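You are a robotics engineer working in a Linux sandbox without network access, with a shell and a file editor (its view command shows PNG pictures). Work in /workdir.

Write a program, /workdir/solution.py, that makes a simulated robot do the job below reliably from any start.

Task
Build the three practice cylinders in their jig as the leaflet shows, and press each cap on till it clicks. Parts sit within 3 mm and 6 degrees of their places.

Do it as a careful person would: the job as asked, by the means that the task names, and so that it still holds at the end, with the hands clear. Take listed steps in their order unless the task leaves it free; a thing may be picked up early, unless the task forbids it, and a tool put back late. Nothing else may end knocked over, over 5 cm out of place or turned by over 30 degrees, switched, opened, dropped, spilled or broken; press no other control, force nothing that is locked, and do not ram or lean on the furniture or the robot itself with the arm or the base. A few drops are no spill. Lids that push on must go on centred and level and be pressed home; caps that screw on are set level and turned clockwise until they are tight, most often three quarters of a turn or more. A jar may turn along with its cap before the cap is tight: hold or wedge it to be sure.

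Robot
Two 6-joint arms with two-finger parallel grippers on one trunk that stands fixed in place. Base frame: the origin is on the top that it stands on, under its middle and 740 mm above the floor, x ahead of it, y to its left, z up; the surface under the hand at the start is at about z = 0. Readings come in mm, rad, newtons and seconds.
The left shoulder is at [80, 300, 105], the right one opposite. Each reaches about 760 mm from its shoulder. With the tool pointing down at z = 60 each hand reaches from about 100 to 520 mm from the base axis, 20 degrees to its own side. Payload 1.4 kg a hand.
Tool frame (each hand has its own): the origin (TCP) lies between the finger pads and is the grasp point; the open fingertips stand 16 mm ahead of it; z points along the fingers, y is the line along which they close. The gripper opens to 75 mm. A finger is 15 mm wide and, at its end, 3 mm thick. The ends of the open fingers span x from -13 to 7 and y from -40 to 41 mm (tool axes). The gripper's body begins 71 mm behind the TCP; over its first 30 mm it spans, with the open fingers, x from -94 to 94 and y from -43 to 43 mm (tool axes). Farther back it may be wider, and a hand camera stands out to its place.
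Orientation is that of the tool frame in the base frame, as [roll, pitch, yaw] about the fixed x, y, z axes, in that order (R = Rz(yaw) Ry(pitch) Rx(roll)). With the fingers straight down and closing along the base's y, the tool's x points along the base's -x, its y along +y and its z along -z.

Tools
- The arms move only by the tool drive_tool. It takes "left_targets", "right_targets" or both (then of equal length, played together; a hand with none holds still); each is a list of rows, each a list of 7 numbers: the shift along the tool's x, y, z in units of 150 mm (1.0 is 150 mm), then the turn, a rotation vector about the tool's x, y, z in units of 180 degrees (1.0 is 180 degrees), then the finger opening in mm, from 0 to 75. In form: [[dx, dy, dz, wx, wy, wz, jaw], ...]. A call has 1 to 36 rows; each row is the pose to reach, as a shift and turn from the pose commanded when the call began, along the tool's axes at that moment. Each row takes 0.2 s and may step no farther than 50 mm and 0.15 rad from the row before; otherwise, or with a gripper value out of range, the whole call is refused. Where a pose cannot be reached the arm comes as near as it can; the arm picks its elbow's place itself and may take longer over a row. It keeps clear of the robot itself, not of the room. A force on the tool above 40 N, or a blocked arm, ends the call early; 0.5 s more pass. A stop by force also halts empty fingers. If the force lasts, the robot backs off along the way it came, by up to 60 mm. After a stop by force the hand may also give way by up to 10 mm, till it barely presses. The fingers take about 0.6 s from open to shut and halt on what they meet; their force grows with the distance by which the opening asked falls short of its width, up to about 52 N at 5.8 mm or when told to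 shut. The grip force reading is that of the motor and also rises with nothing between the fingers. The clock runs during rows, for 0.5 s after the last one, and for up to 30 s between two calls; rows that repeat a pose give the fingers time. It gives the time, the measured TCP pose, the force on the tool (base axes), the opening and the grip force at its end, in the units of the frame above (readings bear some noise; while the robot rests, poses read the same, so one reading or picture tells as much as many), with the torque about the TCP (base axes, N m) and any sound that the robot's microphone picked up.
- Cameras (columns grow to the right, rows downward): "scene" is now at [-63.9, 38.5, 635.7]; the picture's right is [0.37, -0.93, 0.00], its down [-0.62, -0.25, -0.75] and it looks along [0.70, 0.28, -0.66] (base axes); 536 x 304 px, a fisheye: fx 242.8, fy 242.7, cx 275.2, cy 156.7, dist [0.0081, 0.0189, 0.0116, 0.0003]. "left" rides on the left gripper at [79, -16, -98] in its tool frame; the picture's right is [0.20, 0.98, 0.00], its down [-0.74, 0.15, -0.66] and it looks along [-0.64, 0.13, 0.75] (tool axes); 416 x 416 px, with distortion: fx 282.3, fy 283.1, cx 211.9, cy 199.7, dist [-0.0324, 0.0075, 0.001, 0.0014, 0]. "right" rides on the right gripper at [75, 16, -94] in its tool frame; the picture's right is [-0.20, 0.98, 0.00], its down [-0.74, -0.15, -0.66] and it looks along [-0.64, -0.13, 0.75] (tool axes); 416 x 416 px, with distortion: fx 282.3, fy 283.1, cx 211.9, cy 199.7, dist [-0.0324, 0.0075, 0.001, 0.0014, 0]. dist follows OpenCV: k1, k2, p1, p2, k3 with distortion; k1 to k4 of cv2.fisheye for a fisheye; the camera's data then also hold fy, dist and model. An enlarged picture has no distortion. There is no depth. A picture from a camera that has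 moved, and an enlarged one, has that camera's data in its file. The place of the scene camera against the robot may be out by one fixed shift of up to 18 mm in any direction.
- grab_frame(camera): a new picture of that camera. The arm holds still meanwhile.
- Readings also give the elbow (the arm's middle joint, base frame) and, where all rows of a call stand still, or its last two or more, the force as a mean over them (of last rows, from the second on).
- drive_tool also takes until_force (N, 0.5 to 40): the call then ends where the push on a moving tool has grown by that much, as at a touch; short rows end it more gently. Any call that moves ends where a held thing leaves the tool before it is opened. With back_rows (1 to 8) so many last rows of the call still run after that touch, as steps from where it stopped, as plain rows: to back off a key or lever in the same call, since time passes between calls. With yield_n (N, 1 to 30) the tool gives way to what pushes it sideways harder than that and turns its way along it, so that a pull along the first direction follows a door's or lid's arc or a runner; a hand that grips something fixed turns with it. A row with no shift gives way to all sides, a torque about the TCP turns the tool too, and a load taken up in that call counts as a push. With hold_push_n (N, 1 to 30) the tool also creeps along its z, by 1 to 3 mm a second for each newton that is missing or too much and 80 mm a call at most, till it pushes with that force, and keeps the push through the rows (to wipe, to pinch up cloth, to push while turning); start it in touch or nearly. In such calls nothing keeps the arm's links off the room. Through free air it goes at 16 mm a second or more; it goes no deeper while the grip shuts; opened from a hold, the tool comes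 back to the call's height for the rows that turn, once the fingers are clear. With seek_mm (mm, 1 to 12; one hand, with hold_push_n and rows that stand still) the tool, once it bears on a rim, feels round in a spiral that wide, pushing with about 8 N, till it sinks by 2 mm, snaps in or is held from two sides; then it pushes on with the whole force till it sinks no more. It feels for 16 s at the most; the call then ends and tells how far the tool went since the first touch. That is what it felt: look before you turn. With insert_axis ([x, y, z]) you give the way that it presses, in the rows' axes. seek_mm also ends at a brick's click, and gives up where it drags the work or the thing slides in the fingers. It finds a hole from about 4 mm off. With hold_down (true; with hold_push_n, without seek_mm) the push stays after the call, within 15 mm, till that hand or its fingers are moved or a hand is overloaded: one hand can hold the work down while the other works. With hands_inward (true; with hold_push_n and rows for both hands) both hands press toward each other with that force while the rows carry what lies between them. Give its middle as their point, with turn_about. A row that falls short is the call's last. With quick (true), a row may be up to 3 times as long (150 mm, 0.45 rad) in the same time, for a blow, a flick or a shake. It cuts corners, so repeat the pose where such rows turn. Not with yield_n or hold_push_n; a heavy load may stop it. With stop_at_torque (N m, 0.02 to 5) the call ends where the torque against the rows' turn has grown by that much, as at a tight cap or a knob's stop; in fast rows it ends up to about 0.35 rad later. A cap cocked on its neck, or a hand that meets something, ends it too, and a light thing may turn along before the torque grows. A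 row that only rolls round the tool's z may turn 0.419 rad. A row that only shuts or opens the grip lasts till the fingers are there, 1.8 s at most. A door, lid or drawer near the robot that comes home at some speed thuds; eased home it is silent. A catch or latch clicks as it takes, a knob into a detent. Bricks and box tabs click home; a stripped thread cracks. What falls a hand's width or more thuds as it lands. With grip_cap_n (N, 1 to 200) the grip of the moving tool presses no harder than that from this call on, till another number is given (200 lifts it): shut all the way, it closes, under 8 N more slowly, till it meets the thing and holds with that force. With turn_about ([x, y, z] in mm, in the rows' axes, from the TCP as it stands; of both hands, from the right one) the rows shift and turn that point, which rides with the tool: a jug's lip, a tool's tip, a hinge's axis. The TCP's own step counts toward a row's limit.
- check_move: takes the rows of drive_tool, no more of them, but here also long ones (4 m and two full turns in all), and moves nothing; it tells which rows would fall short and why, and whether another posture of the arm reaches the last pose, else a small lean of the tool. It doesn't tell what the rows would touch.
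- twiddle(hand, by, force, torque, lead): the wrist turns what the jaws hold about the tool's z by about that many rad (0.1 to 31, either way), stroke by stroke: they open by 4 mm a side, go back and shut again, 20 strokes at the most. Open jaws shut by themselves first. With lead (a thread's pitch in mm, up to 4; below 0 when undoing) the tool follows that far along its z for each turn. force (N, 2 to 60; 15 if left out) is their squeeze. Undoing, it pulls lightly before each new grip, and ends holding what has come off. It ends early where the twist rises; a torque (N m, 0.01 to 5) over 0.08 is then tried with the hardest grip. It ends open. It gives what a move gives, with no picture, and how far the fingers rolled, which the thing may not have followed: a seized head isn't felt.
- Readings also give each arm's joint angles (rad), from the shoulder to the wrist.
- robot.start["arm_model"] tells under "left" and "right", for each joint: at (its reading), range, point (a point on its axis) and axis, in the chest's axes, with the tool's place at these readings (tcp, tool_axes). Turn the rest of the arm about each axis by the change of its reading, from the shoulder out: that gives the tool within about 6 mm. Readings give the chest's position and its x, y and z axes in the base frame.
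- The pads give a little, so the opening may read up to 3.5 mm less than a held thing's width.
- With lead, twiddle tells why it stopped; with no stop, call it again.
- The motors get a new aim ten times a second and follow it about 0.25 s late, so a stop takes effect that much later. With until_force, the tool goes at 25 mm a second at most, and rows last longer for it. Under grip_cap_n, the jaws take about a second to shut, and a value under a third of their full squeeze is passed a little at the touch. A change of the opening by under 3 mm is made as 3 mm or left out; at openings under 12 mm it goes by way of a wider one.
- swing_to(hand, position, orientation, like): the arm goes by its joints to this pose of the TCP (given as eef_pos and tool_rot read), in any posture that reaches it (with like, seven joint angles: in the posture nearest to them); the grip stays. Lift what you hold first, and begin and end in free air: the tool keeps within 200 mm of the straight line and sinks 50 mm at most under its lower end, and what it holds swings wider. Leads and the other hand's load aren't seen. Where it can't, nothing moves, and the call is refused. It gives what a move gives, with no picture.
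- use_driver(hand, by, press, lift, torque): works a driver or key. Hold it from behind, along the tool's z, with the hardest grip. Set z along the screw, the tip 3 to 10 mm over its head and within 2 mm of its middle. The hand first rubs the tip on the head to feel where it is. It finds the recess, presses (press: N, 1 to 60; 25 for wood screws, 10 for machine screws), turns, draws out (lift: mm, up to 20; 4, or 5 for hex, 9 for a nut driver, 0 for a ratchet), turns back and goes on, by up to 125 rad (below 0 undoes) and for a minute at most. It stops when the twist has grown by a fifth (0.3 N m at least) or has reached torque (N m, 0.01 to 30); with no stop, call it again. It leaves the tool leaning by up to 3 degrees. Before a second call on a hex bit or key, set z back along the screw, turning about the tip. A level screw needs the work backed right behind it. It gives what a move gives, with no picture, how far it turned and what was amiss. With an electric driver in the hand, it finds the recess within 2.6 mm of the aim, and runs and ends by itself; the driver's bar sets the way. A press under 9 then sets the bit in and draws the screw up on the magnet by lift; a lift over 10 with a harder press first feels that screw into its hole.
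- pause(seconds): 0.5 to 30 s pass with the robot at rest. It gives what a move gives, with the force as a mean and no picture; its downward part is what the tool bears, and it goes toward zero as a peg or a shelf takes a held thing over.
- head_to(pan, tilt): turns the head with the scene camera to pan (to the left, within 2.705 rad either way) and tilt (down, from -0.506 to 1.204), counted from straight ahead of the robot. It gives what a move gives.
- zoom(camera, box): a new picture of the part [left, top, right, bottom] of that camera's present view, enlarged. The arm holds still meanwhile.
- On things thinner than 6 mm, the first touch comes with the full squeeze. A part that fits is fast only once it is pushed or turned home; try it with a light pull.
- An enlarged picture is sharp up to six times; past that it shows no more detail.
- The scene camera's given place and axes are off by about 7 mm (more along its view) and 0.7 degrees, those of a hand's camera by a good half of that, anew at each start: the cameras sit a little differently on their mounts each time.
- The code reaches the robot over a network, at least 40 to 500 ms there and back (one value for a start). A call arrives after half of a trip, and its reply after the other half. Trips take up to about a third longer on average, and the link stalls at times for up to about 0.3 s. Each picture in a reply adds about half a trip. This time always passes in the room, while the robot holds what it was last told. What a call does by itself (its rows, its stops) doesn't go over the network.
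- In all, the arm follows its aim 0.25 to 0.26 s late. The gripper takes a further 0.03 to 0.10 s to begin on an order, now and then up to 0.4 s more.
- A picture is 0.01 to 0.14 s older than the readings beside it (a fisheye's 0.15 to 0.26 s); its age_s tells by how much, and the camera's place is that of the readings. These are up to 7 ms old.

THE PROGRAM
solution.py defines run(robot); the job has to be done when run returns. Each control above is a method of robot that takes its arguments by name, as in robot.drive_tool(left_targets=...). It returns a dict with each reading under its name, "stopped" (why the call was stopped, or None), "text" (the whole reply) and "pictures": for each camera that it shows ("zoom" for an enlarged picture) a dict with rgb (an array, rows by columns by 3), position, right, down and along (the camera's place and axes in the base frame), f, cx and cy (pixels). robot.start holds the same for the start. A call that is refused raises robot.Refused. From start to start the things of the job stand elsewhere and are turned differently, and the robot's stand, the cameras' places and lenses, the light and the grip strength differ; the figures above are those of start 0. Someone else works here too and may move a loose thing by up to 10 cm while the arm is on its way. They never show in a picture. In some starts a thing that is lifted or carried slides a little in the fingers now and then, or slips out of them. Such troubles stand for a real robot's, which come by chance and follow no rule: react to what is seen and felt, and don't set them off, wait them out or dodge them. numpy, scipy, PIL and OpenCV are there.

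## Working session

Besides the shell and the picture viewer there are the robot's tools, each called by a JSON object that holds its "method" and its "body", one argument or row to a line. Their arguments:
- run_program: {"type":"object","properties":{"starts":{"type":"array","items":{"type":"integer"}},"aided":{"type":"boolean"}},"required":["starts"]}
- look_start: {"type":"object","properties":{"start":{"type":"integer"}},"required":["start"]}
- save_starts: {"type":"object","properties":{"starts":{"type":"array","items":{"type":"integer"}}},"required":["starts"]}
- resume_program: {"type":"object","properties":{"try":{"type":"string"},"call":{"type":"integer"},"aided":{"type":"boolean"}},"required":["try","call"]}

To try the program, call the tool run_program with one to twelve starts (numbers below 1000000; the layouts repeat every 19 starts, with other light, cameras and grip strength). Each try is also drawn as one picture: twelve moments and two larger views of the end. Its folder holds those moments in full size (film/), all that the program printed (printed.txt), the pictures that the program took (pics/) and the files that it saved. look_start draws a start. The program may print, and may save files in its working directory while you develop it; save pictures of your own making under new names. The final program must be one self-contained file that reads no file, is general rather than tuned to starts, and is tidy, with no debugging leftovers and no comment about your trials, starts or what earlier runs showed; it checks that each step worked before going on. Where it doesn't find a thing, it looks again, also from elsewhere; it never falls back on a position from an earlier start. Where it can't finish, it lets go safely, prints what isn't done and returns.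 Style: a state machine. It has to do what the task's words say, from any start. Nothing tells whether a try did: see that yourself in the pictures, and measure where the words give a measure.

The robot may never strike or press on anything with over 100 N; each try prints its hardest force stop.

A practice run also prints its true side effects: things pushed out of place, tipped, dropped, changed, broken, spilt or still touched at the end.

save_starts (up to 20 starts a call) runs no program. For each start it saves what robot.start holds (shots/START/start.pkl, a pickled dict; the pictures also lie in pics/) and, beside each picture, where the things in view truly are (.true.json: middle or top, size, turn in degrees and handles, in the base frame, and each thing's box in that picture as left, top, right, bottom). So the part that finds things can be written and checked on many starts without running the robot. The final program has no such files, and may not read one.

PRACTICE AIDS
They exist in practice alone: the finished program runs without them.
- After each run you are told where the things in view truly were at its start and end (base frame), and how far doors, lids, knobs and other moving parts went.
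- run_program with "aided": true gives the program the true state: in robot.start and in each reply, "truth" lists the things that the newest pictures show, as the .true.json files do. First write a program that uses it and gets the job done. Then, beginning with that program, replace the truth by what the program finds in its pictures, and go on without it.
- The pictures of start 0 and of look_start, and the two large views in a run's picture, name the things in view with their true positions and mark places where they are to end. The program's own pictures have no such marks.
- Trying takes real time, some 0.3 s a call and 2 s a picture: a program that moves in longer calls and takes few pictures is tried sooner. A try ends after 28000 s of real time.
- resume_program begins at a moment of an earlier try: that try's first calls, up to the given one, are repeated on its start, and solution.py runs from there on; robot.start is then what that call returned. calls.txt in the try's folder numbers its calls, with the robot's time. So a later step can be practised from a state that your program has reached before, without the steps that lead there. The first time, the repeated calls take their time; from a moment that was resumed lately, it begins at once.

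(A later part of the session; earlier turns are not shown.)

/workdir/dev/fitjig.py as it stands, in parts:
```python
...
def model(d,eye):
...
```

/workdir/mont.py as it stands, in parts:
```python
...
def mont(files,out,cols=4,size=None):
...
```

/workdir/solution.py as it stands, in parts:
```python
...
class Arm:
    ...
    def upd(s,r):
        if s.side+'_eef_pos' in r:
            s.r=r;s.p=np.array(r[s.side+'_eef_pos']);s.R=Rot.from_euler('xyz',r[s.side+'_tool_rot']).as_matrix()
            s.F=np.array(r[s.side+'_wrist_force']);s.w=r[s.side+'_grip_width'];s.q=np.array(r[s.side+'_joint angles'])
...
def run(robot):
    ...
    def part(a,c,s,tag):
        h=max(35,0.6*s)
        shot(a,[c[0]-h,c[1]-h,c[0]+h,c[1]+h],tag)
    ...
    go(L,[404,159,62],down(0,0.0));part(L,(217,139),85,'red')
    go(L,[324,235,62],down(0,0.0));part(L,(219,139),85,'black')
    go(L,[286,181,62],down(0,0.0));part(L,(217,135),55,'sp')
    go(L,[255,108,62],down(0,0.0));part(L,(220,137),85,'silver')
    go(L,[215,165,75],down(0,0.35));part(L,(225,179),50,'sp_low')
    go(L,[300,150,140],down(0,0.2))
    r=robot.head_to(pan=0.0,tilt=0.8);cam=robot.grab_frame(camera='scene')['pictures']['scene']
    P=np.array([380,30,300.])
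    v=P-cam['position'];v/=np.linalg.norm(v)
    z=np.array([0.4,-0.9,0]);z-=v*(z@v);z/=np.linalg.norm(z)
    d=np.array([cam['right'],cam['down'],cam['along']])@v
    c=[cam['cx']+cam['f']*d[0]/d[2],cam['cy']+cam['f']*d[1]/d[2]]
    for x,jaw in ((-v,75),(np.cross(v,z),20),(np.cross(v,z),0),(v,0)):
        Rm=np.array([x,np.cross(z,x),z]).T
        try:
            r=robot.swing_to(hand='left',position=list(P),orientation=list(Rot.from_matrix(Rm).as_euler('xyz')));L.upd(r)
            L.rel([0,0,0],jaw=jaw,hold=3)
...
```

View /workdir/pics/m.png

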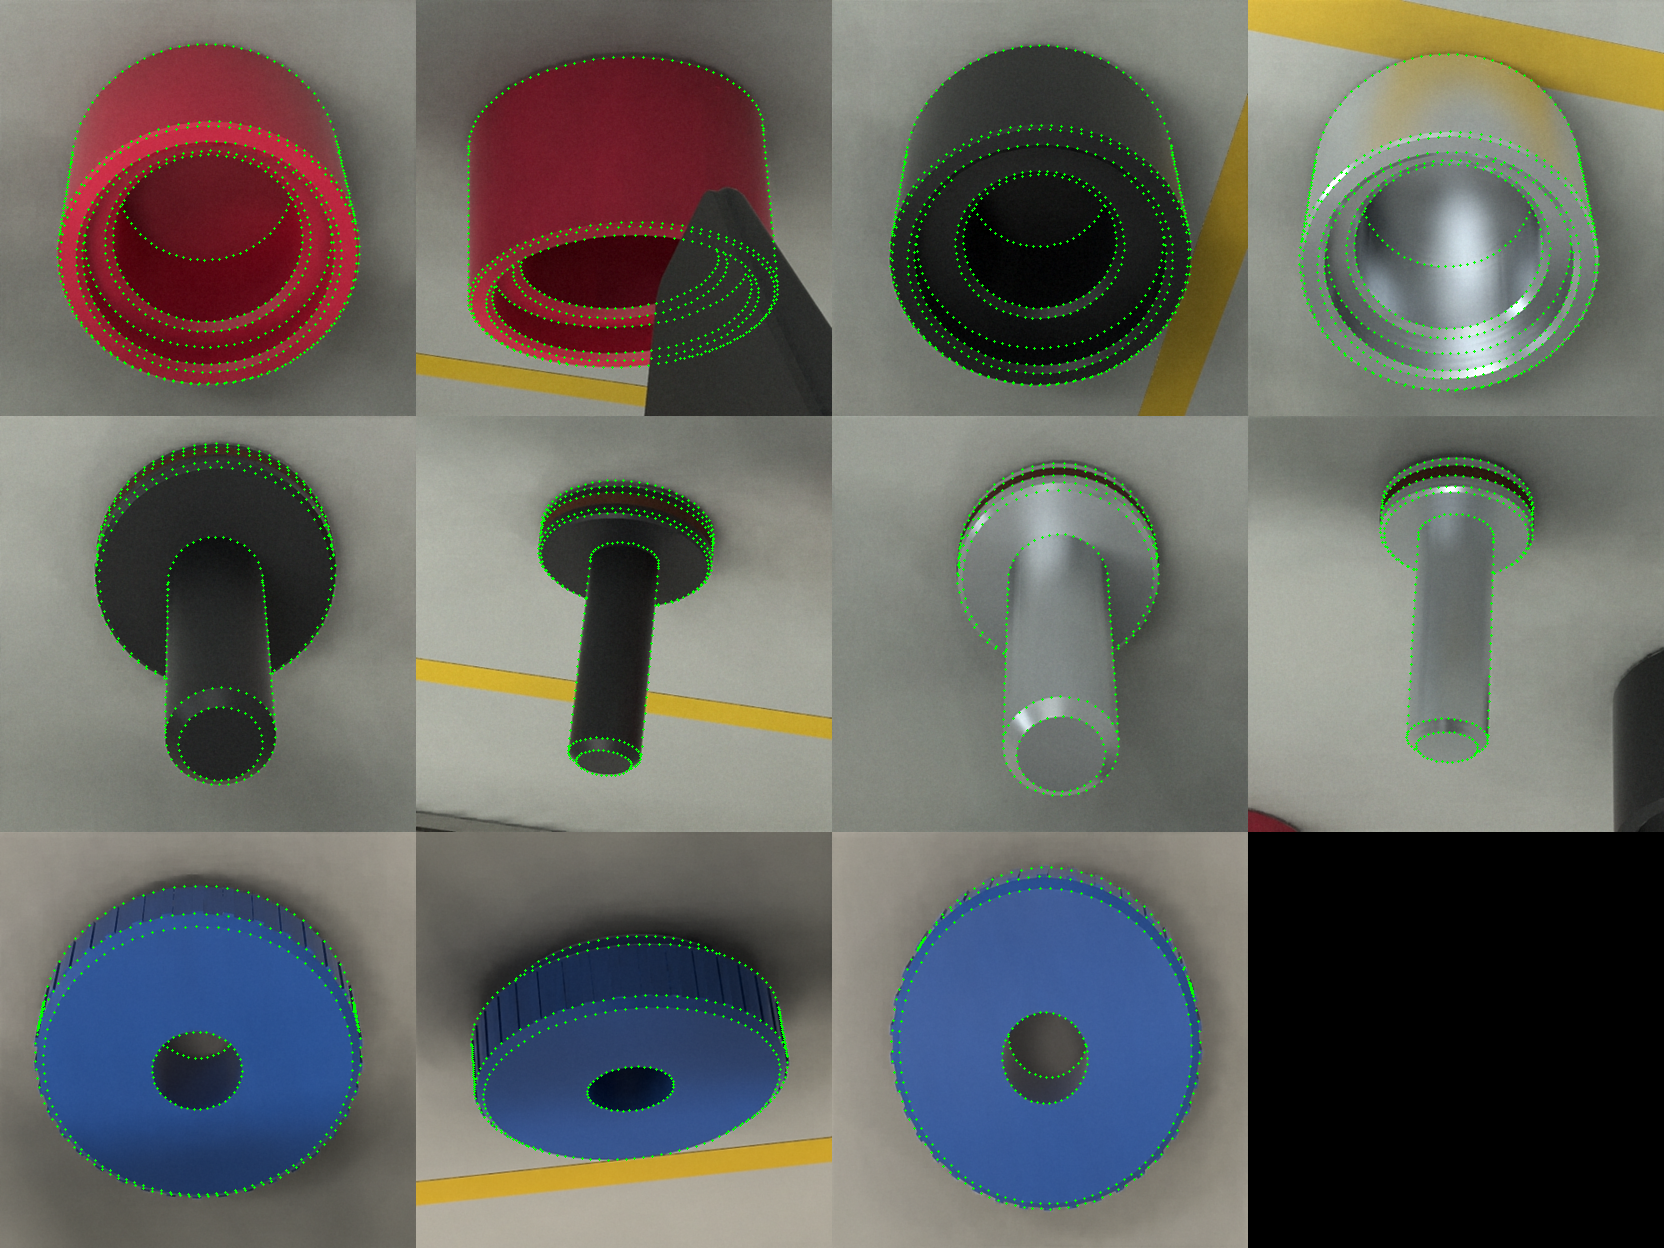

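```bash
mkdir -p /workdir/src; cd /workdir
cat > src/00_head.py <<'E'
"""Builds the three practice cylinders in their jig.

The leaflet's order is kept: housings, pistons, springs, caps. The scene camera finds the jig and
the parts roughly. Every grasp and every insertion is then guided by the hand's own camera, which
fits the known outlines of the parts and of the jig to the edges in its pictures.
Lengths are in mm, angles in rad, poses are 4 x 4 matrices.
"""
from dataclasses import dataclass, field

import cv2
import numpy as np
from scipy.spatial.transform import Rotation

UP = np.array([0.0, 0.0, 1.0])
DEG = np.pi / 180
inv = np.linalg.inv
norm = np.linalg.norm


# ---------------------------------------------------------------- geometry

def pose(rotation=np.eye(3), position=(0, 0, 0)):
    T = np.eye(4)
    T[:3, :3], T[:3, 3] = rotation, position
    return T


def shift(x=0.0, y=0.0, z=0.0):
    return pose(position=(x, y, z))


def turn(vector):
    return Rotation.from_rotvec(vector).as_matrix()


def turn_of(rotation):
    return Rotation.from_matrix(rotation).as_rotvec()


def turn_onto(a, b):
    """The least rotation that takes the unit vector a to b."""
    axis = np.cross(a, b)
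    return turn(axis / max(norm(axis), 1e-12) * np.arctan2(norm(axis), a @ b))


def carry(T, points):
    return np.asarray(points, float) @ T[:3, :3].T + T[:3, 3]


def wrap(angle):
    return (angle + np.pi) % (2 * np.pi) - np.pi


def tilt_of(T):
    return np.arccos(np.clip(T[2, 2], -1, 1))


def tool_rotation(yaw, lean):
    """Fingers down, heading along yaw, and their tips swung ahead by lean."""
    return turn(yaw * UP) @ turn([0, -lean, 0]) @ np.diag([-1.0, 1.0, -1.0])


def heading(T):
    return np.arctan2(-T[0, 1], T[1, 1])


def line(a, b, spacing):
    """Points along a straight edge, each with the edge's direction."""
    a, b = np.array(a, float), np.array(b, float)
    count = max(1, round(norm(b - a) / spacing))
    along = (np.arange(count)[:, None] + 0.5) / count
    return np.hstack([a + along * (b - a), np.tile((b - a) / norm(b - a), (count, 1))])


def ring(radius, z, spacing, y=0.0):
    """Points along a level circle, each with the circle's direction."""
    angle = np.linspace(0, 2 * np.pi, round(2 * np.pi * radius / spacing), endpoint=False)
    c, s, zero = np.cos(angle), np.sin(angle), 0 * angle
    return np.column_stack([radius * c, y + radius * s, z + zero, -s, c, zero])


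def path(corners, spacing):
    return np.vstack([line(a, b, spacing) for a, b in zip(corners, corners[1:])])


def rectangle(x0, x1, y0, y1, z, spacing):
    return path([(x0, y0, z), (x1, y0, z), (x1, y1, z), (x0, y1, z), (x0, y0, z)], spacing)


E
cat > src/10_shapes.py <<'E'
# ---------------------------------------------------------------- what the things look like

@dataclass(frozen=True)
class Round:
    """A turned part. Its frame sits in the middle of its foot, with z up its axis."""
    name: str
    colour: str
    radius: float
    height: float
    rings: tuple        # plain edges: (radius, z)
    fine_rings: tuple   # edges that only show from close by
    walls: tuple        # outer walls: (radius, z0, z1)
    solids: tuple       # tubes that fill it: (inner radius, outer radius, z0, z1)
    grip_width: float
    grip_z: float       # the fingertips' height over its foot in a grasp

    def edges(self, eye, fine=True):
        """The edges that show from the point eye, as rows of point and direction."""
        spacing = 1.2 if fine else 2.0
        rows = [ring(r, z, spacing) for r, z in self.rings + (self.fine_rings if fine else ())]
        for r, z0, z1 in self.walls:
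            spread = np.arccos(min(1.0, r / max(norm(eye[:2]), 1e-6)))
            for angle in np.arctan2(eye[1], eye[0]) + np.array([-spread, spread]):
                x, y = r * np.cos(angle), r * np.sin(angle)
                rows.append(line((x, y, z0), (x, y, z1), spacing))
        rows = np.vstack(rows)
        return rows[~self.hides(rows[:, :3], eye, -0.12)]

    def hides(self, points, eye, margin):
        """Which of the points lie behind this part, grown by margin, as seen from eye."""
        ray = eye - points
        rise = np.where(abs(ray[:, 2]) < 1e-6, 1e-6, ray[:, 2])
        a = (ray[:, :2] ** 2).sum(1) + 1e-9
        b = (ray[:, :2] * points[:, :2]).sum(1)
        c = (points[:, :2] ** 2).sum(1)
        hidden = np.zeros(len(points), bool)
        for inner, outer, z0, z1 in self.solids:
            ends = (np.array([[z0 - margin], [z1 + margin]]) - points[:, 2]) / rise
            t0, t1 = np.sort(np.clip(ends, 0, 1), axis=0)
            t = np.array([t0, t1, np.clip(-b / a, t0, t1)])
            square = a * t * t + 2 * b * t + c
            hidden |= ((t1 > t0) & (square[2] < (outer + margin) ** 2)
                       & (square.max(0) > max(inner - margin, 0) ** 2 * (inner > 0)))
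        return hidden


def housing(colour, bore):
    return Round(
        f"{colour} housing", colour, 20, 26,
        rings=((19.95, 25.4), (19.95, 0.8), (17.55, 26), (bore, 20)),
        fine_rings=((19.4, 26), (16.75, 25.2), (16.75, 21), (bore + 1, 21), (bore, 3)),
        walls=((19.95, 0.8, 25.4),),
        solids=((bore, 19.95, 0.8, 20), (bore + 1, 19.95, 0.8, 21), (16.75, 19.95, 21, 25.2),
                (17.55, 19.4, 21, 26), (0, 19.2, 0, 3)),
        grip_width=40, grip_z=10)


def piston(size, colour, radius):
    return Round(
        f"{size} piston", colour, radius, 38,
        rings=((radius, 5.5), (radius, 0.8), (4.95, 36.8)),
        fine_rings=((radius - 0.5, 6), (radius, 2), (radius, 3.8), (4.95, 6), (3.75, 38)),
        walls=((4.95, 6, 36.8),),
        solids=((0, radius, 0.8, 5.5), (0, radius - 0.5, 0, 6), (0, 4.95, 6, 36.8),
                (0, 3.75, 6, 38)),
        grip_width=10, grip_z=23)


BLACK_HOUSING, RED_HOUSING = housing("black", 10.45), housing("red", 12.95)
SILVER_HOUSING = housing("silver", 12.95)
SMALL_PISTON, LARGE_PISTON = piston("small", "silver", 9.95), piston("large", "black", 12.45)
SPRING = Round(
    "spring", "brass", 8, 12,
    rings=((8, 11.4), (8, 0.6), (6.7, 11.4)), fine_rings=(), walls=((8, 0.6, 11.4),),
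    solids=((6.7, 8, 0.6, 11.4),), grip_width=16, grip_z=2.5)
CAP = Round(
    "cap", "blue", 20.2, 13.5,
    rings=((20.15, 12.5), (20.15, 4.95), (5.55, 13.5)),
    fine_rings=((19.0, 13.5), (5.55, 1.1), (16.5, 1.0)), walls=((20.15, 4.95, 12.5),),
    solids=((5.55, 20.15, 4.95, 12.5), (5.55, 19.0, 4.95, 13.5), (5.55, 16.5, 1.0, 4.95)),
    grip_width=40, grip_z=6)


class Jig:
    """The plate with its three pockets. Its frame sits on the table under the middle pocket,
    with x from the labels to the pockets."""
    name = "jig"
    TOP, FLOOR = 12.0, 7.0
    NEAR, FAR, END = -47.0, 33.0, 105.0
    POCKETS = (70.0, 0.0, -70.0)
    LABEL_X = -35.1

    def edges(self, eye, fine=True):
        spacing = 2.5 if fine else 4.0
        near, far, end, top, x = self.NEAR, self.FAR, self.END, self.TOP, self.LABEL_X
        rows = [rectangle(near, far, -end, end, top, spacing)]
        if eye[0] < near - 10:
            rows.append(line((near, -end, 0), (near, end, 0), spacing))
        for y in self.POCKETS:
            rows.append(ring(20.75, top, spacing, y))
            rows.append(rectangle(x - 7, x + 7, y - 16, y + 16, top + 0.2, spacing * 0.6))
            if fine and y >= 0:
                rows.append(rectangle(x - 5.5, x + 5.5, y - 14.5, y + 14.5, top + 0.2, spacing))
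        return np.vstack(rows)


class Fingers:
    """The two fingers, in the tool's frame. Corners are given for the finger on the side of +y,
    counted from its pad."""
    TIP = ((6, 0, 16), (6, 2.7, 16), (-5.2, 0, 16), (-5.2, 2.7, 16))
    KNEE = ((7.6, 0, -13.5), (7.6, 6.9, -13.5), (-30.5, 0, -13.5), (-30.5, 6.9, -13.5))
    ROOT = ((14, 2, -71), (14, 27, -71), (-80, 2, -71), (-80, 27, -71))
    OUTLINE = ((-30.5, 0, -13.5), (-5.2, 0, 16), (6, 0, 16), (6, 2.7, 16), (7.6, 6.9, -13.5),
               (10.5, 13, -33.5))

    def __init__(self, opening):
        self.opening = opening

    def both(self, corners):
        return [(np.array(corners, float) + (0, self.opening / 2, 0)) * (1, side, 1)
                for side in (1, -1)]

    def edges(self, eye, fine=True):
        return np.vstack([path(corners, 1.0) for corners in self.both(self.OUTLINE)])

    def hulls(self):
        """Convex pieces that cover the fingers and the gripper's body."""
        body = [(x, y, z) for x in (16, -94) for y in (-90, 90) for z in (-66, -85)]
        return self.both(self.TIP + self.KNEE) + self.both(self.KNEE + self.ROOT) + [np.array(body)]


JIG = Jig()


E
cat > src/20_vision.py <<'E'
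# ---------------------------------------------------------------- fitting outlines to pictures

def camera_pose(picture):
    axes = np.column_stack([picture["right"], picture["down"], picture["along"]])
    return pose(Rotation.from_matrix(axes).as_matrix(), picture["position"])


class View:
    """An undistorted picture with its camera's pose; covered marks where the robot is in it."""
    BINS = 12

    def __init__(self, picture, camera):
        self.rgb = np.asarray(picture["rgb"])[..., :3].astype(np.float32)
        self.f, self.centre = picture["f"], np.array([picture["cx"], picture["cy"]])
        self.camera = camera
        self.size = np.array(self.rgb.shape[1::-1])
        self.covered = np.zeros(self.rgb.shape[:2], np.uint8)
        self.blurs, self.responses = {}, {}

    def cover(self, hulls, margin):
        for corners in hulls:
            corners = corners[self.depth(corners) > 5]
            if len(corners) > 2:
                hull = cv2.convexHull(np.clip(self.project(corners), -2e4, 2e4).astype(np.int32))
                cv2.fillConvexPoly(self.covered, hull, 1)
                cv2.polylines(self.covered, [hull], True, 1, 2 * margin + 1)

    def depth(self, points):
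        return (points - self.camera[:3, 3]) @ self.camera[:3, 2]

    def project(self, points):
        local = (points - self.camera[:3, 3]) @ self.camera[:3, :3]
        return local[..., :2] / np.maximum(local[..., 2:], 1e-3) * self.f + self.centre

    def on_plane(self, pixels, z):
        """Where the rays through these pixels meet the level z."""
        flat = (np.asarray(pixels, float) - self.centre) / self.f
        rays = np.concatenate([flat, np.ones_like(flat[..., :1])], -1) @ self.camera[:3, :3].T
        eye = self.camera[:3, 3]
        return eye + rays * (z - eye[2]) / np.minimum(rays[..., 2:], -1e-3)

    def pixel_size(self, point):
        return max(self.depth(point), 1.0) / self.f

    def cells(self, pixels):
        """Row and column of each pixel, and whether it is in the picture and not covered."""
        whole = np.rint(np.clip(pixels, 0, self.size - 1)).astype(int)
        at = whole[..., 1], whole[..., 0]
        inside = ((pixels > 2) & (pixels < self.size - 3)).all(-1)
        return at, inside & (self.covered[at] == 0)

    def blurred(self, sigma):
        sigma = round(sigma * 2.5) / 2.5
        if sigma not in self.blurs:
            self.blurs[sigma] = cv2.GaussianBlur(self.rgb, (0, 0), sigma)
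        return self.blurs[sigma]

    def slopes(self, sigma):
        """The colours' slopes along the columns and rows, and their size in plain areas."""
        image = self.blurred(sigma)
        dx, dy = (cv2.Sobel(image, -1, *order) / 8 for order in ((1, 0), (0, 1)))
        return dx, dy, max(float(np.median(np.sqrt((dx * dx + dy * dy).sum(2)))), 0.25)

    def grain(self):
        if "grain" not in self.responses:
            self.responses["grain"] = self.slopes(0.8)[2]
        return self.responses["grain"]

    def response(self, slack):
        """For each direction of an edge's normal: how plainly such an edge lies within slack
        pixels, from 0 to 1."""
        if slack not in self.responses:
            dx, dy, plain = self.slopes(1.0 + 0.2 * slack)
            angles = np.arange(self.BINS) * np.pi / self.BINS
            across = [norm(dx * np.float32(np.cos(a)) + dy * np.float32(np.sin(a)), axis=2)
                      for a in angles]
            disc = cv2.getStructuringElement(cv2.MORPH_ELLIPSE, (2 * slack + 1,) * 2)
            maps = []
            for k in range(self.BINS):
                clear = np.maximum(across[k] - 1.5 * across[k - self.BINS // 2] - 0.5 * plain, 0)
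                spread = cv2.dilate(clear / (clear + 3 * plain), disc)
                maps.append(cv2.GaussianBlur(spread, (0, 0), 0.3 + 0.5 * slack))
            self.responses[slack] = np.array(maps)
        return self.responses[slack]

    def outline(self, shape, T, fine, others=()):
        """The points of the shape's edges that show here, and their normals in the picture."""
        eye = self.camera[:3, 3]
        rows = shape.edges(carry(inv(T), eye), fine)
        points, directions = carry(T, rows[:, :3]), rows[:, 3:] @ T[:3, :3].T
        keep = np.ones(len(points), bool)
        for other, place in others:
            back = inv(place)
            keep &= ~other.hides(carry(back, points), carry(back, eye), 0.6)
        points, directions = points[keep], directions[keep]
        along = self.project(points + 0.1 * directions) - self.project(points)
        along /= np.maximum(norm(along, axis=1, keepdims=True), 1e-9)
        return points, np.column_stack([-along[:, 1], along[:, 0]])

    def nearest_edges(self, pixels, normals, reach):
        """How far along each normal the likeliest edge lies, and its weight (0 for none)."""
        image = self.blurred(max(0.8, reach / 6))
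        steps = np.arange(-np.ceil(reach) - 1, np.ceil(reach) + 1.1, 0.5)
        across = pixels[:, None] + steps[:, None] * normals[:, None]
        sideways = (normals[:, ::-1] * (1.5, -1.5))[:, None]
        profile = sum(cv2.remap(image, (across + k * sideways).astype(np.float32), None,
                                cv2.INTER_CUBIC, borderMode=cv2.BORDER_REPLICATE)
                      for k in (-1, 0, 1)) / 3
        slope = norm(profile[:, 2:] - profile[:, :-2], axis=2)
        before, here, after, steps = slope[:, :-2], slope[:, 1:-1], slope[:, 2:], steps[2:-2]
        floor = 1.6 * self.grain()
        peaks = (here >= after) & (here > before) & (here > floor)
        merit = peaks * np.sqrt(here) * np.exp(-1.4 * (steps / reach) ** 2)
        best = np.arange(len(pixels)), merit.argmax(1)
        a, b, c = before[best], here[best], after[best]
        offset = steps[best[1]] + 0.25 * (a - c) / np.minimum(a - 2 * b + c, -1e-6)
        return offset, peaks[best] * b / (b + 2 * floor)


@dataclass
class Fit:
    """A pose from pictures. support: the share of the plain edges in view that are there;
    seen: how many points of them were in view; spread: how loosely its place is fixed."""
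    T: np.ndarray
    support: float = 0.0
    seen: int = 0
    spread: float = np.inf


def match_score(view, shape, T, offsets, slack, others=()):
    """How well the shape's outline lies on edges when it is moved by each of the offsets."""
    points, normals = view.outline(shape, T, False, others)
    bins = np.rint(np.arctan2(normals[:, 1], normals[:, 0]) * view.BINS / np.pi).astype(int)
    at, shown = view.cells(view.project(points + offsets[:, None]))
    total = (view.response(slack)[(bins % view.BINS, *at)] * shown).sum(1)
    count = shown.sum(1)
    return total / (0.8 * count + 0.2 * len(points) + 1)


def search(view, shape, T, radius, heights=(0.0,), yaws=(0.0,), others=(), step=1.5, count=1):
    """The poses near T at which the outline matches best, each with its score."""
    grid = np.mgrid[-radius:radius + 1e-6:step, -radius:radius + 1e-6:step].reshape(2, -1).T
    grid = np.column_stack([grid, np.zeros(len(grid))])[norm(grid, axis=1) <= radius + step]
    sight = T[:3, 3] - view.camera[:3, 3]
    offsets = np.vstack([grid + sight * z / min(sight[2], -1.0) for z in heights])
    slack = int(np.clip(round(0.6 * step / view.pixel_size(T[:3, 3])), 1, 6))
    turned = [T @ pose(turn(yaw * UP)) for yaw in yaws]
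    scores = np.array([match_score(view, shape, S, offsets, slack, others) for S in turned])
    found = []
    for _ in range(count):
        i, k = np.unravel_index(scores.argmax(), scores.shape)
        found.append((scores[i, k], shift(*offsets[k]) @ turned[i]))
        scores[:, np.tile(norm(grid - grid[k % len(grid)], axis=1) < 3 * step, len(heights))] = 0
    return found


def fit(views, shape, T, reaches, slide, swing, others=()):
    """Pulls the outline onto the edges, looking each of the reaches far for them in turn.
    slide and swing tell how far the pose may plausibly be from T, per axis."""
    start, firmness = T, np.diag(1 / np.r_[np.ones(3) * slide, np.ones(3) * swing] ** 2)
    for reach in reaches:
        rows, misses, weights, scales = [], [], [], []
        for view in views:
            points, normals = view.outline(shape, T, reach < 1.1, others)
            shown = view.cells(view.project(points))[1]
            if shown.sum() < 5:
                continue
            points, normals = points[shown], normals[shown]
            pixels, size = view.project(points), view.pixel_size(points.mean(0))
            offset, weight = view.nearest_edges(pixels, normals, max(reach / size, 1.8))
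            radial = ((pixels - view.centre) * normals).sum(1) / view.f
            push = np.column_stack([normals, -radial]) @ view.camera[:3, :3].T
            push *= (view.f / view.depth(points))[:, None]
            rows.append(np.hstack([push, np.cross(points - T[:3, 3], push)]))
            misses.append(offset)
            weights.append(weight)
            scales.append(np.full(len(offset), max(0.35 * reach / size, 0.5)))
        if not rows:
            return Fit(T)
        J, miss, weight, scale = map(np.concatenate, (rows, misses, weights, scales))
        drift = np.r_[T[:3, 3] - start[:3, 3], turn_of(T[:3, :3] @ start[:3, :3].T)]
        step = np.zeros(6)
        for _ in range(4):
            w = weight / (1 + ((miss - J @ step) / scale) ** 2) / (3 * scale) ** 2
            normal = J.T @ (J * w[:, None]) + firmness
            step = np.linalg.solve(normal, J.T @ (w * miss) - firmness @ drift)
        T = pose(turn(step[3:]) @ T[:3, :3], T[:3, 3] + step[:3])
    found = np.concatenate([edges_found(view, shape, T, others) for view in views])
    spread = np.sqrt(np.linalg.eigvalsh(inv(normal)[:3, :3])[-1])
    return Fit(T, found.sum() / max(len(found), 1), len(found), spread)


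def edges_found(view, shape, T, others):
    """For each point of the plain outline in view: whether an edge lies on it."""
    points, normals = view.outline(shape, T, False, others)
    shown = view.cells(view.project(points))[1]
    if not shown.any():
        return np.zeros(0, bool)
    near = max(0.35 / view.pixel_size(points[shown].mean(0)), 0.9)
    offset, weight = view.nearest_edges(view.project(points[shown]), normals[shown], 2.5 * near)
    return (weight > 0.4) & (abs(offset) < near)


E
cat > dev/lib.py <<'E'
import glob,sys,pickle,time
for _f in sorted(glob.glob('/workdir/src/[0-8]*.py')): exec(compile(open(_f).read(),_f,'exec'))
sys.path.append('/workdir');from mont import mont
np.set_printoptions(precision=2,suppress=True,linewidth=170)
def toolT(r,s): return pose(Rotation.from_euler('xyz',r[s+'_tool_rot']).as_matrix(),r[s+'_eef_pos'])
def draw(view,items,others=(),text=None,k=1):
    im=np.clip(view.rgb[...,::-1],0,255).astype(np.uint8).copy()
    im[view.covered>0]=im[view.covered>0]*0.8+np.array([30,0,30])
    im=cv2.resize(im,None,fx=k,fy=k)
    for n,(shape,T) in enumerate(items):
        P,_=view.outline(shape,T,False,[o for o in others if o[1] is not T]);u=view.project(P);u=u[view.cells(u)[1]]
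        for q in u: cv2.circle(im,tuple(np.rint(((q+.5)*k-.5)*8).astype(int)),8,[(0,255,0),(0,255,255),(255,0,255),(255,255,0)][n%4],-1,cv2.LINE_AA,3)
    if text: cv2.putText(im,text,(3,im.shape[0]-8),0,0.45,(0,255,255),1)
    return im
E
cat > dev/t_fing.py <<'E'
from lib import *
out=[];ims=[]
for s in range(19):
    d=pickle.load(open(f'../shots/{s}/start.pkl','rb'))
    for h in ('left','right'):
        p=dict(d['pictures'][h]);K=np.array([[p['f'],0,p['cx']],[0,p['fy'],p['cy']],[0,0,1]]);K2=np.array([[p['f']*1.5,0,208],[0,p['f']*1.5,208],[0,0,1]])
        m=cv2.initUndistortRectifyMap(K,p['dist'],None,K2,(416,416),cv2.CV_32FC1);p['rgb']=cv2.remap(p['rgb'],*m,cv2.INTER_CUBIC);p.update(f=p['f']*1.5,cx=208,cy=208)
        M=inv(toolT(d,h))@camera_pose(p)
        flip=pose(np.diag([1.,-1,-1]));v=View(p,flip@M);F=Fingers(75)
        t=time.time();sc,T=search(v,F,flip,18,heights=np.arange(-12,13,3))[0]
        f=fit([v],F,T,(2,1.5,1,.7,.5),10,np.array([.4,.01,.6])*DEG)
        M2=inv(f.T)@flip@M;e=np.r_[carry(inv(flip)@f.T,[6,0,16])-[6,0,16],turn_of((inv(flip)@f.T)[:3,:3])/DEG]
        print(s,h,M[:3,3],'tip shift',e,round(sc,2),round(f.support,2),round(f.spread,2),round(time.time()-t,2));out.append(e);ims.append(draw(v,[(F,f.T)]))
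out=np.array(out);print(out[0::2].mean(0),out[1::2].mean(0),out.std(0));mont(ims[:8],'../pics/m.png',4)
E
cd dev; python3 t_fing.py
```

```text
0 left [ 78.49 -15.11 -97.55] tip shift [-9.21 -0.23  0.87  0.1  -0.   -0.44] 0.9 0.89 0.29 0.22
0 right [ 75.3   15.61 -93.1 ] tip shift [-10.85  -3.69   9.64   0.39   0.    -0.12] 0.92 0.88 0.3 0.16
1 left [ 78.48 -15.68 -97.41] tip shift [ 1.99  4.49 -0.79 -0.35  0.    0.03] 0.88 0.9 0.3 0.16
1 right [ 79.    16.68 -97.2 ] tip shift [1.2  4.27 0.19 0.11 0.   0.1 ] 0.92 0.86 0.28 0.16
2 left [ 78.19 -15.81 -97.48] tip shift [-3.76  1.35 -0.41  0.01  0.   -0.05] 0.93 0.89 0.28 0.15
2 right [ 78.79  16.59 -97.06] tip shift [-1.43 -0.49 -4.91  0.21  0.    0.22] 0.87 0.9 0.29 0.16
3 left [ 77.9  -16.21 -97.44] tip shift [-7.72  0.07  2.25 -0.26  0.    0.11] 0.9 0.88 0.29 0.15
3 right [ 78.58  16.32 -97.13] tip shift [ 3.61 -2.35 -0.26  0.41  0.   -0.04] 0.86 0.9 0.3 0.15
4 left [ 79.47 -16.26 -97.25] tip shift [ 0.1  -5.33 -4.21 -0.11  0.   -0.06] 0.83 0.83 0.3 0.15
4 right [ 78.76  16.11 -96.93] tip shift [0.21 1.46 5.78 0.12 0.   0.03] 0.84 0.85 0.32 0.15
5 left [ 78.38 -16.86 -97.27] tip shift [-0.1  -2.15  3.55  0.14  0.   -0.09] 0.88 0.87 0.29 0.15
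5 right [ 78.3   16.53 -97.08] tip shift [ 6.69  3.31 -5.02  0.27  0.   -0.23] 0.89 0.87 0.28 0.15
6 left [ 79.18 -15.78 -97.47] tip shift [ 2.84  0.34 -1.57 -0.39  0.    0.23] 0.91 0.87 0.27 0.16
6 right [ 78.95  16.17 -96.91] tip shift [ 5.64 -3.44 -0.42  0.32  0.   -0.08] 0.9 0.86 0.3 0.18
7 left [ 78.16 -15.87 -97.53] tip shift [-0.21 -0.49 -4.42  0.08  0.   -0.07] 0.9 0.87 0.28 0.16
7 right [ 78.7   16.5  -97.42] tip shift [ 0.71 -3.49  1.73  0.19  0.    0.07] 0.89 0.87 0.32 0.17
8 left [ 77.99 -16.92 -97.41] tip shift [-2.79 -2.2   1.51 -0.18  0.    0.05] 0.87 0.87 0.29 0.16
8 right [ 78.58  16.35 -96.85] tip shift [ 4.67 -3.06 -2.03 -0.12  0.    0.19] 0.83 0.88 0.3 0.18
9 left [ 79.29 -15.91 -97.64] tip shift [-2.7   5.48  4.69 -0.38  0.    0.17] 0.9 0.86 0.3 0.16
9 right [ 78.8   16.3  -97.18] tip shift [ 8.36 -2.09 -2.97  0.1   0.   -0.12] 0.89 0.84 0.29 0.16
10 left [ 78.28 -15.76 -97.64] tip shift [-10.32   1.45  -0.22  -0.31   0.    -0.01] 0.91 0.88 0.28 0.16
10 right [ 78.57  16.37 -96.98] tip shift [-4.08 -0.71  4.31  0.05  0.    0.24] 0.9 0.85 0.31 0.15
11 left [ 78.06 -16.76 -97.36] tip shift [ 5.52 -1.8  -6.96 -0.37  0.    0.17] 0.88 0.88 0.26 0.15
11 right [ 78.28  16.06 -97.15] tip shift [ 2.71 -0.87  0.21  0.4   0.   -0.32] 0.9 0.86 0.31 0.15
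12 left [ 78.08 -16.52 -97.43] tip shift [-2.72  1.56 -3.55  0.04  0.   -0.3 ] 0.87 0.88 0.33 0.18
12 right [ 78.43  16.22 -97.18] tip shift [-1.79 -1.63 -3.14  0.48  0.   -0.23] 0.89 0.86 0.28 0.23
13 left [ 78.96 -16.16 -97.41] tip shift [ 0.87 -2.15  2.98  0.06  0.   -0.21] 0.86 0.87 0.32 0.15
13 right [ 78.63  16.12 -97.28] tip shift [ 3.09  1.49 -5.74  0.56  0.   -0.05] 0.9 0.89 0.29 0.15
14 left [ 78.66 -17.16 -97.73] tip shift [ 6.26 -1.16 -2.1  -0.15  0.   -0.15] 0.83 0.85 0.31 0.16
14 right [ 78.7   16.   -97.23] tip shift [-3.05 -0.29  0.21  0.71  0.   -0.31] 0.91 0.85 0.28 0.16
15 left [ 77.77 -15.69 -97.63] tip shift [-1.72 -0.76  2.76  0.05  0.   -0.06] 0.87 0.85 0.32 0.15
15 right [ 78.67  16.16 -97.11] tip shift [-1.5  -0.1   5.26  0.37  0.   -0.35] 0.88 0.79 0.3 0.15
16 left [ 77.9  -16.11 -97.72] tip shift [ 0.38 -2.04  1.55  0.03  0.   -0.19] 0.88 0.87 0.28 0.15
16 right [ 78.5   16.41 -97.4 ] tip shift [-2.57 -3.72  3.52  0.78  0.   -0.52] 0.88 0.87 0.31 0.15
17 left [ 78.4  -15.82 -97.34] tip shift [-3.15 -0.1   0.22 -0.3   0.    0.13] 0.91 0.86 0.28 0.16
17 right [ 78.72  16.5  -97.42] tip shift [-0.81 -2.31  1.26  0.42  0.    0.04] 0.89 0.86 0.29 0.16
18 left [ 79.   -16.4  -97.51] tip shift [ 2.92 -3.3  -3.83 -0.03  0.   -0.03] 0.89 0.85 0.28 0.15
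18 right [ 78.46  16.01 -97.01] tip shift [-2.86 -0.67 -6.86  0.53  0.   -0.07] 0.87 0.9 0.28 0.18
[-1.24 -0.37 -0.4  -0.12  0.   -0.04] [ 0.42 -0.97  0.04  0.33  0.   -0.08] [4.45 2.39 3.71 0.31 0.   0.19]
```

```bash
cd /workdir; cat > src/30_arm.py <<'E'
# ---------------------------------------------------------------- the arms

class Trouble(Exception):
    """A step did not work out."""


class Linkage:
    """An arm's geometry, for telling where it can reach and where its links then are."""

    def __init__(self, model, chest):
        at, limits = np.array(model["at"]), np.array(model["range"])
        base, shoulder, _, elbow, wrist, side_joint, roll_joint = np.array(model["point"]) + chest
        roll_axis = np.array(model["axis"][6])
        knuckle = roll_joint + roll_axis * ((side_joint - roll_joint) @ roll_axis)
        self.axis = base * (1, 1, 0)
        self.shoulder = np.array([norm((shoulder - base)[:2]), shoulder[2]])
        self.upper, self.fore = norm(elbow - shoulder), norm(wrist - elbow)
        self.link = norm(knuckle - wrist)
        self.knuckle = np.array(model["tool_axes"]) @ (knuckle - model["tcp"] - chest)
        slopes = [np.arctan2(norm(v[:2]), v[2]) for v in (elbow - shoulder, wrist - elbow)]
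        self.zero = np.array([slopes[0] - at[1], slopes[1] - slopes[0] - at[3],
                              at[1] + at[3] - slopes[1], -limits[5].mean(), 0.0])
        self.limits = limits[[1, 3, 4, 5, 6]]

    def bearing(self, point):
        return np.arctan2(*(point - self.axis)[1::-1])

    def posture(self, T):
        """The least angle left to a joint's end (below 0 out of reach), and the places of
        shoulder, elbow, wrist and knuckle."""
        knuckle = carry(T, self.knuckle)
        plane = turn(self.bearing(knuckle) * UP)
        R = plane.T @ T[:3, :3]
        pitch = np.arctan2(R[0, 2], R[2, 2]) % (2 * np.pi)
        swing, roll = np.arcsin(np.clip(R[1, 2], -1, 1)), np.arctan2(R[1, 0], R[1, 1])
        end = np.array([norm((knuckle - self.axis)[:2]), knuckle[2]])
        wrist = end - self.link * np.array([np.sin(pitch), np.cos(pitch)])
        span = wrist - self.shoulder
        cosine = (span @ span - self.upper ** 2 - self.fore ** 2) / (2 * self.upper * self.fore)
        bend = np.arccos(np.clip(cosine, -1, 1))
        slope = np.arctan2(*span) - np.arctan2(self.fore * np.sin(bend),
                                               self.upper + self.fore * np.cos(bend))
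        joints = np.array([slope, bend, pitch - slope - bend, swing, roll]) - self.zero
        room = min((joints - self.limits[:, 0]).min(), (self.limits[:, 1] - joints).min(),
                   0.92 - cosine)
        elbow = self.shoulder + self.upper * np.array([np.sin(slope), np.cos(slope)])
        flat = np.array([self.shoulder, elbow, wrist, end])
        return room, self.axis + np.insert(flat, 1, 0, axis=1) @ plane.T


class Arm:
    """One arm with its camera. T is the best guess of the tool's true pose: the readings, put
    right by the tilt and height that the camera last measured against the table."""

    def __init__(self, robot, side):
        self.robot, self.side = robot, side
        start = robot.start
        self.linkage = Linkage(start["arm_model"][side], np.array(start["chest position"]))
        self.lens = start["pictures"][side]
        self.jaw = 75.0
        self.tilt, self.sag = np.eye(3), 0.0
        self.take(start)
        self.mount = inv(self.reading) @ camera_pose(self.lens)

    def take(self, reply):
        rotation = Rotation.from_euler("xyz", reply[f"{self.side}_tool_rot"]).as_matrix()
        self.reading = pose(rotation, reply[f"{self.side}_eef_pos"])
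        self.force = np.array(reply[f"{self.side}_wrist_force"])
        self.width = reply[f"{self.side}_grip_width"]
        self.reply = reply

    def plane(self, T):
        return turn(self.linkage.bearing(carry(T, self.linkage.knuckle)) * UP)

    @property
    def T(self):
        plane = self.plane(self.reading)
        return pose(plane @ self.tilt @ plane.T @ self.reading[:3, :3],
                    self.reading[:3, 3] - self.sag * UP)

    def as_read(self, T):
        """What the readings will be with the tool truly at T."""
        plane = self.plane(T)
        return pose(plane @ self.tilt.T @ plane.T @ T[:3, :3], T[:3, 3] + self.sag * UP)

    def level_by(self, seen, z=0.0, trust=1.0):
        """Learns from a thing that stands upright at height z; returns its corrected pose."""
        relative, plane = inv(self.T) @ seen, self.plane(self.reading)
        correction = turn(trust * turn_of(turn_onto(seen[:3, 2], UP)))
        self.tilt = plane.T @ correction @ plane @ self.tilt
        self.sag += (self.T @ relative)[2, 3] - z
        return self.T @ relative

    def drive(self, poses, jaw=None, **guards):
        """Moves through the poses, one row each."""
        self.jaw = self.jaw if jaw is None else float(np.clip(jaw, 0, 75))
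        back = inv(self.reading)
        steps = [back @ self.as_read(T) for T in poses]
        rows = [[*map(float, S[:3, 3] / 150), *map(float, turn_of(S[:3, :3]) / np.pi), self.jaw]
                for S in steps]
        self.take(self.robot.drive_tool(**{f"{self.side}_targets": rows}, **guards))
        return self.reply

    def route(self, start, goal, stride):
        """Poses from start to goal, on an arc round the arm's base, eased at both ends."""
        def polar(T):
            bearing = self.linkage.bearing(T[:3, 3])
            rest = turn(-heading(T) * UP) @ T[:3, :3]
            radius = norm((T[:3, 3] - self.linkage.axis)[:2])
            return np.array([radius, bearing, T[2, 3], wrap(heading(T) - bearing)]), rest

        (a, rest), (b, goal_rest) = polar(start), polar(goal)
        d, swing = b - a, turn_of(goal_rest @ rest.T)
        length = norm([d[0], d[1] * max(a[0], b[0]), d[2]])
        angle = abs(d[1] + d[3]) + norm(swing)
        count = int(np.ceil(max(length / stride, angle / 0.11, 1e-3)))
        shares = np.arange(1, count + 1) / count
        poses = []
        for share in 0.5 * shares + 0.25 * (1 - np.cos(np.pi * shares)):
            radius, bearing, z, yaw = a + share * d
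            poses.append(pose(turn((bearing + yaw) * UP) @ turn(share * swing) @ rest,
                              self.linkage.axis + (radius * np.cos(bearing),
                                                   radius * np.sin(bearing), z)))
        return poses

    def move(self, *goals, jaw=None, stride=35.0, **guards):
        """Moves to each of the goals in turn."""
        poses = [self.T]
        for goal in goals:
            poses += self.route(poses[-1], goal, stride)
        poses = poses[1:]
        for first in range(0, len(poses), 36):
            if first:
                poses[first:first] = self.route(self.T, poses[first], stride)[:-1]
            self.drive(poses[first:first + 36], jaw, **guards)
            if self.reply["stopped"]:
                break
        return self.reply

    def grip(self, opening, **guards):
        return self.drive([self.T], opening, **guards)

    def look(self, points=None):
        """A picture from the hand's camera: enlarged to hold these points, or the whole view."""
        height, width = self.lens["rgb"].shape[:2]
        box = [0, 0, width, height]
        if points is not None:
            local = carry(inv(self.T @ self.mount), points)
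            pixels = local[:, :2] / np.maximum(local[:, 2:], 20) * self.lens["f"]
            pixels += self.lens["cx"], self.lens["cy"]
            low, high = pixels.min(0), pixels.max(0)
            half = np.clip((high - low).max() / 2, 36, min(height, width) / 2)
            middle = np.clip((low + high) / 2, half, np.array([width, height]) - half)
            box = np.r_[middle - half, middle + half]
        reply = self.robot.zoom(camera=self.side, box=[int(round(v)) for v in box])
        view = View(reply["pictures"]["zoom"], self.T @ self.mount)
        margin = int(1.2 / view.pixel_size(self.T[:3, 3]) + 2)
        view.cover([carry(self.T, hull) for hull in Fingers(self.width).hulls()], margin)
        return view

    def calibrate(self):
        """Finds where the camera truly sits on the gripper, from the open fingers' outline."""
        fingers, upright = Fingers(self.width), pose(np.diag([1.0, -1.0, -1.0]))
        view = self.look(carry(self.T, [(x, y, z) for y in (-62, 62)
                                        for x, z in ((20, 25), (-15, -30))]))
        view.camera = upright @ self.mount
        view.covered[:] = 0
        _, guess = search(view, fingers, upright, 21, heights=np.arange(-15, 16, 3))[0]
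        found = fit([view], fingers, guess, (2, 1.5, 1, 0.7, 0.5, 0.5), 10,
                    np.array([0.4, 0.01, 0.6]) * DEG)
        if found.support < 0.55:
            return False
        self.mount = inv(found.T) @ upright @ self.mount
        return True


E
cat > build.sh <<'E'
#!/bin/bash
# ./build.sh [extra files]: concatenate sources (+ experiments) into solution.py
cd /workdir; cat src/[0-8]*.py "$@" > solution.py; python3 -m py_compile solution.py && wc -l solution.py
E
chmod +x build.sh
cat > dev/t_ik.py <<'E'
from lib import *
d=pickle.load(open('../shots/1/start.pkl','rb'));log=pickle.load(open('../runs/005_start1/log.pkl','rb'))
for t,s,r,p in log[::4]:
    K=Linkage(d['arm_model'][s],np.array(d['chest position']));room,P=K.posture(toolT(r,s));q=np.array(r[s+'_joint angles']);print(s,q,round(room,3),round(1.536-q[4],3),P[1]-r[s+'_elbow'])
print(vars(K))
E
(cd dev; python3 t_ik.py)
cat > exp.py <<'E'
import pickle
np.set_printoptions(precision=2,suppress=True,linewidth=170)
def run(robot):
    rng=np.random.default_rng(0)
    a=Arm(robot,'right');print(a.calibrate(),a.mount[:3,3])
    G=pose(tool_rotation(0.2,0.15),(334,-34,62));a.move(pose(G[:3,:3],(334,-34,100)),G)
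    v=a.look();J=search(v,JIG,shift(334,-34,0),25,heights=(-5,0,5),yaws=np.arange(-6,7,2)*DEG,step=3)[0][1]
    f=fit([v],JIG,J,(6,4,3,2,1.5,1,.7),15,6*DEG);print(f.support,f.T);J=a.level_by(f.T);J0=J
    def true():
        nonlocal J
        v=a.look();f=fit([v],JIG,J,(3,2,1.5,1,.7),15,6*DEG);J=a.level_by(f.T);return J0@inv(J)@a.T
    a.move(G);cur=true()
    for meth in 'ABCD':
        E=[]
        for i in range(8):
            goal=shift(*rng.normal(0,1.5,3))@G
            g=J@inv(J0)@goal;p0=a.T[:3,3]
            if meth=='A': P=[g]
            if meth=='B': P=[g]*4
            if meth=='C': P=[shift(0,0,5)@g,shift(0,0,5)@g,shift(0,0,2)@g,g,g]
            if meth=='D': P=[shift(*(k*np.array([0.7,1,1.])))@g for k in (3,-2.5,2,-1.5,1,-.5,0,0)]
            a.drive(P);er=a.T[:3,3]-g[:3,3];F=a.force;cur=true();et=cur[:3,3]-goal[:3,3]
            print(meth,'step',g[:3,3]-p0,'read err',er,'true err',et,turn_of(cur[:3,:3]@goal[:3,:3].T)/DEG,'F',F);E.append(np.r_[er,et])
        print(meth,'rms',np.sqrt((np.array(E)**2).mean(0)))
E
./build.sh exp.py
```

```text
right [0.3  0.   0.   2.08 0.73 1.67 0.28] 0.808 0.808 [-0.13  0.07  0.08]
right [-0.07  0.26  0.    1.89  0.99  1.57 -0.07] 0.546 0.546 [0.04 0.36 0.35]
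left [0.35 0.58 0.   1.34 1.23 1.57 0.35] 0.301 0.302 [-0.22 -0.    0.56]
left [ 0.76 -0.35  0.    2.3   0.95  1.8   0.74] 0.586 0.587 [-0.16  0.07  0.31]
left [0.81 0.79 0.   0.83 1.52 1.57 0.81] 0.012 0.012 [-0.07  0.17  0.49]
left [0.81 0.8  0.   0.81 1.53 1.57 0.81] 0.007 0.007 [ 0.24  0.03 -0.38]
left [0.8  0.81 0.   0.73 1.52 1.65 0.8 ] 0.01 0.011 [-0.44  0.08  0.02]
right [0.71 0.56 0.   1.21 1.36 1.57 0.7 ] 0.173 0.175 [ 0.04  0.13 -0.04]
right [0.71 0.58 0.   1.18 1.39 1.57 0.7 ] 0.148 0.147 [-0.1  -0.53  0.08]
right [0.65 0.72 0.   0.86 1.5  1.59 0.66] 0.029 0.033 [ 0.49  0.6  -0.31]
left [0.   0.43 0.   1.33 1.39 1.58 0.  ] 0.144 0.145 [-0.39 -0.28 -0.4 ]
right [-0.    0.45  0.    1.29  1.43  1.59 -0.01] 0.105 0.105 [ 0.03 -0.28 -0.3 ]
{'axis': array([  59.9, -300.1,    0. ]), 'shoulder': array([ 20., 105.]), 'upper': np.float64(263.97909008101385), 'fore': np.float64(252.32853584166807), 'link': np.float64(73.96019918619487), 'knuckle': array([ -44.05,   -0.  , -166.36]), 'zero': array([-0.  , -0.24,  0.24, -1.57,  0.  ]), 'limits': array([[-1.54,  2.06],
       [ 0.03,  3.05],
       [-1.54,  1.54],
       [ 0.03,  3.11],
       [-2.06,  2.06]])}
626 solution.py
```

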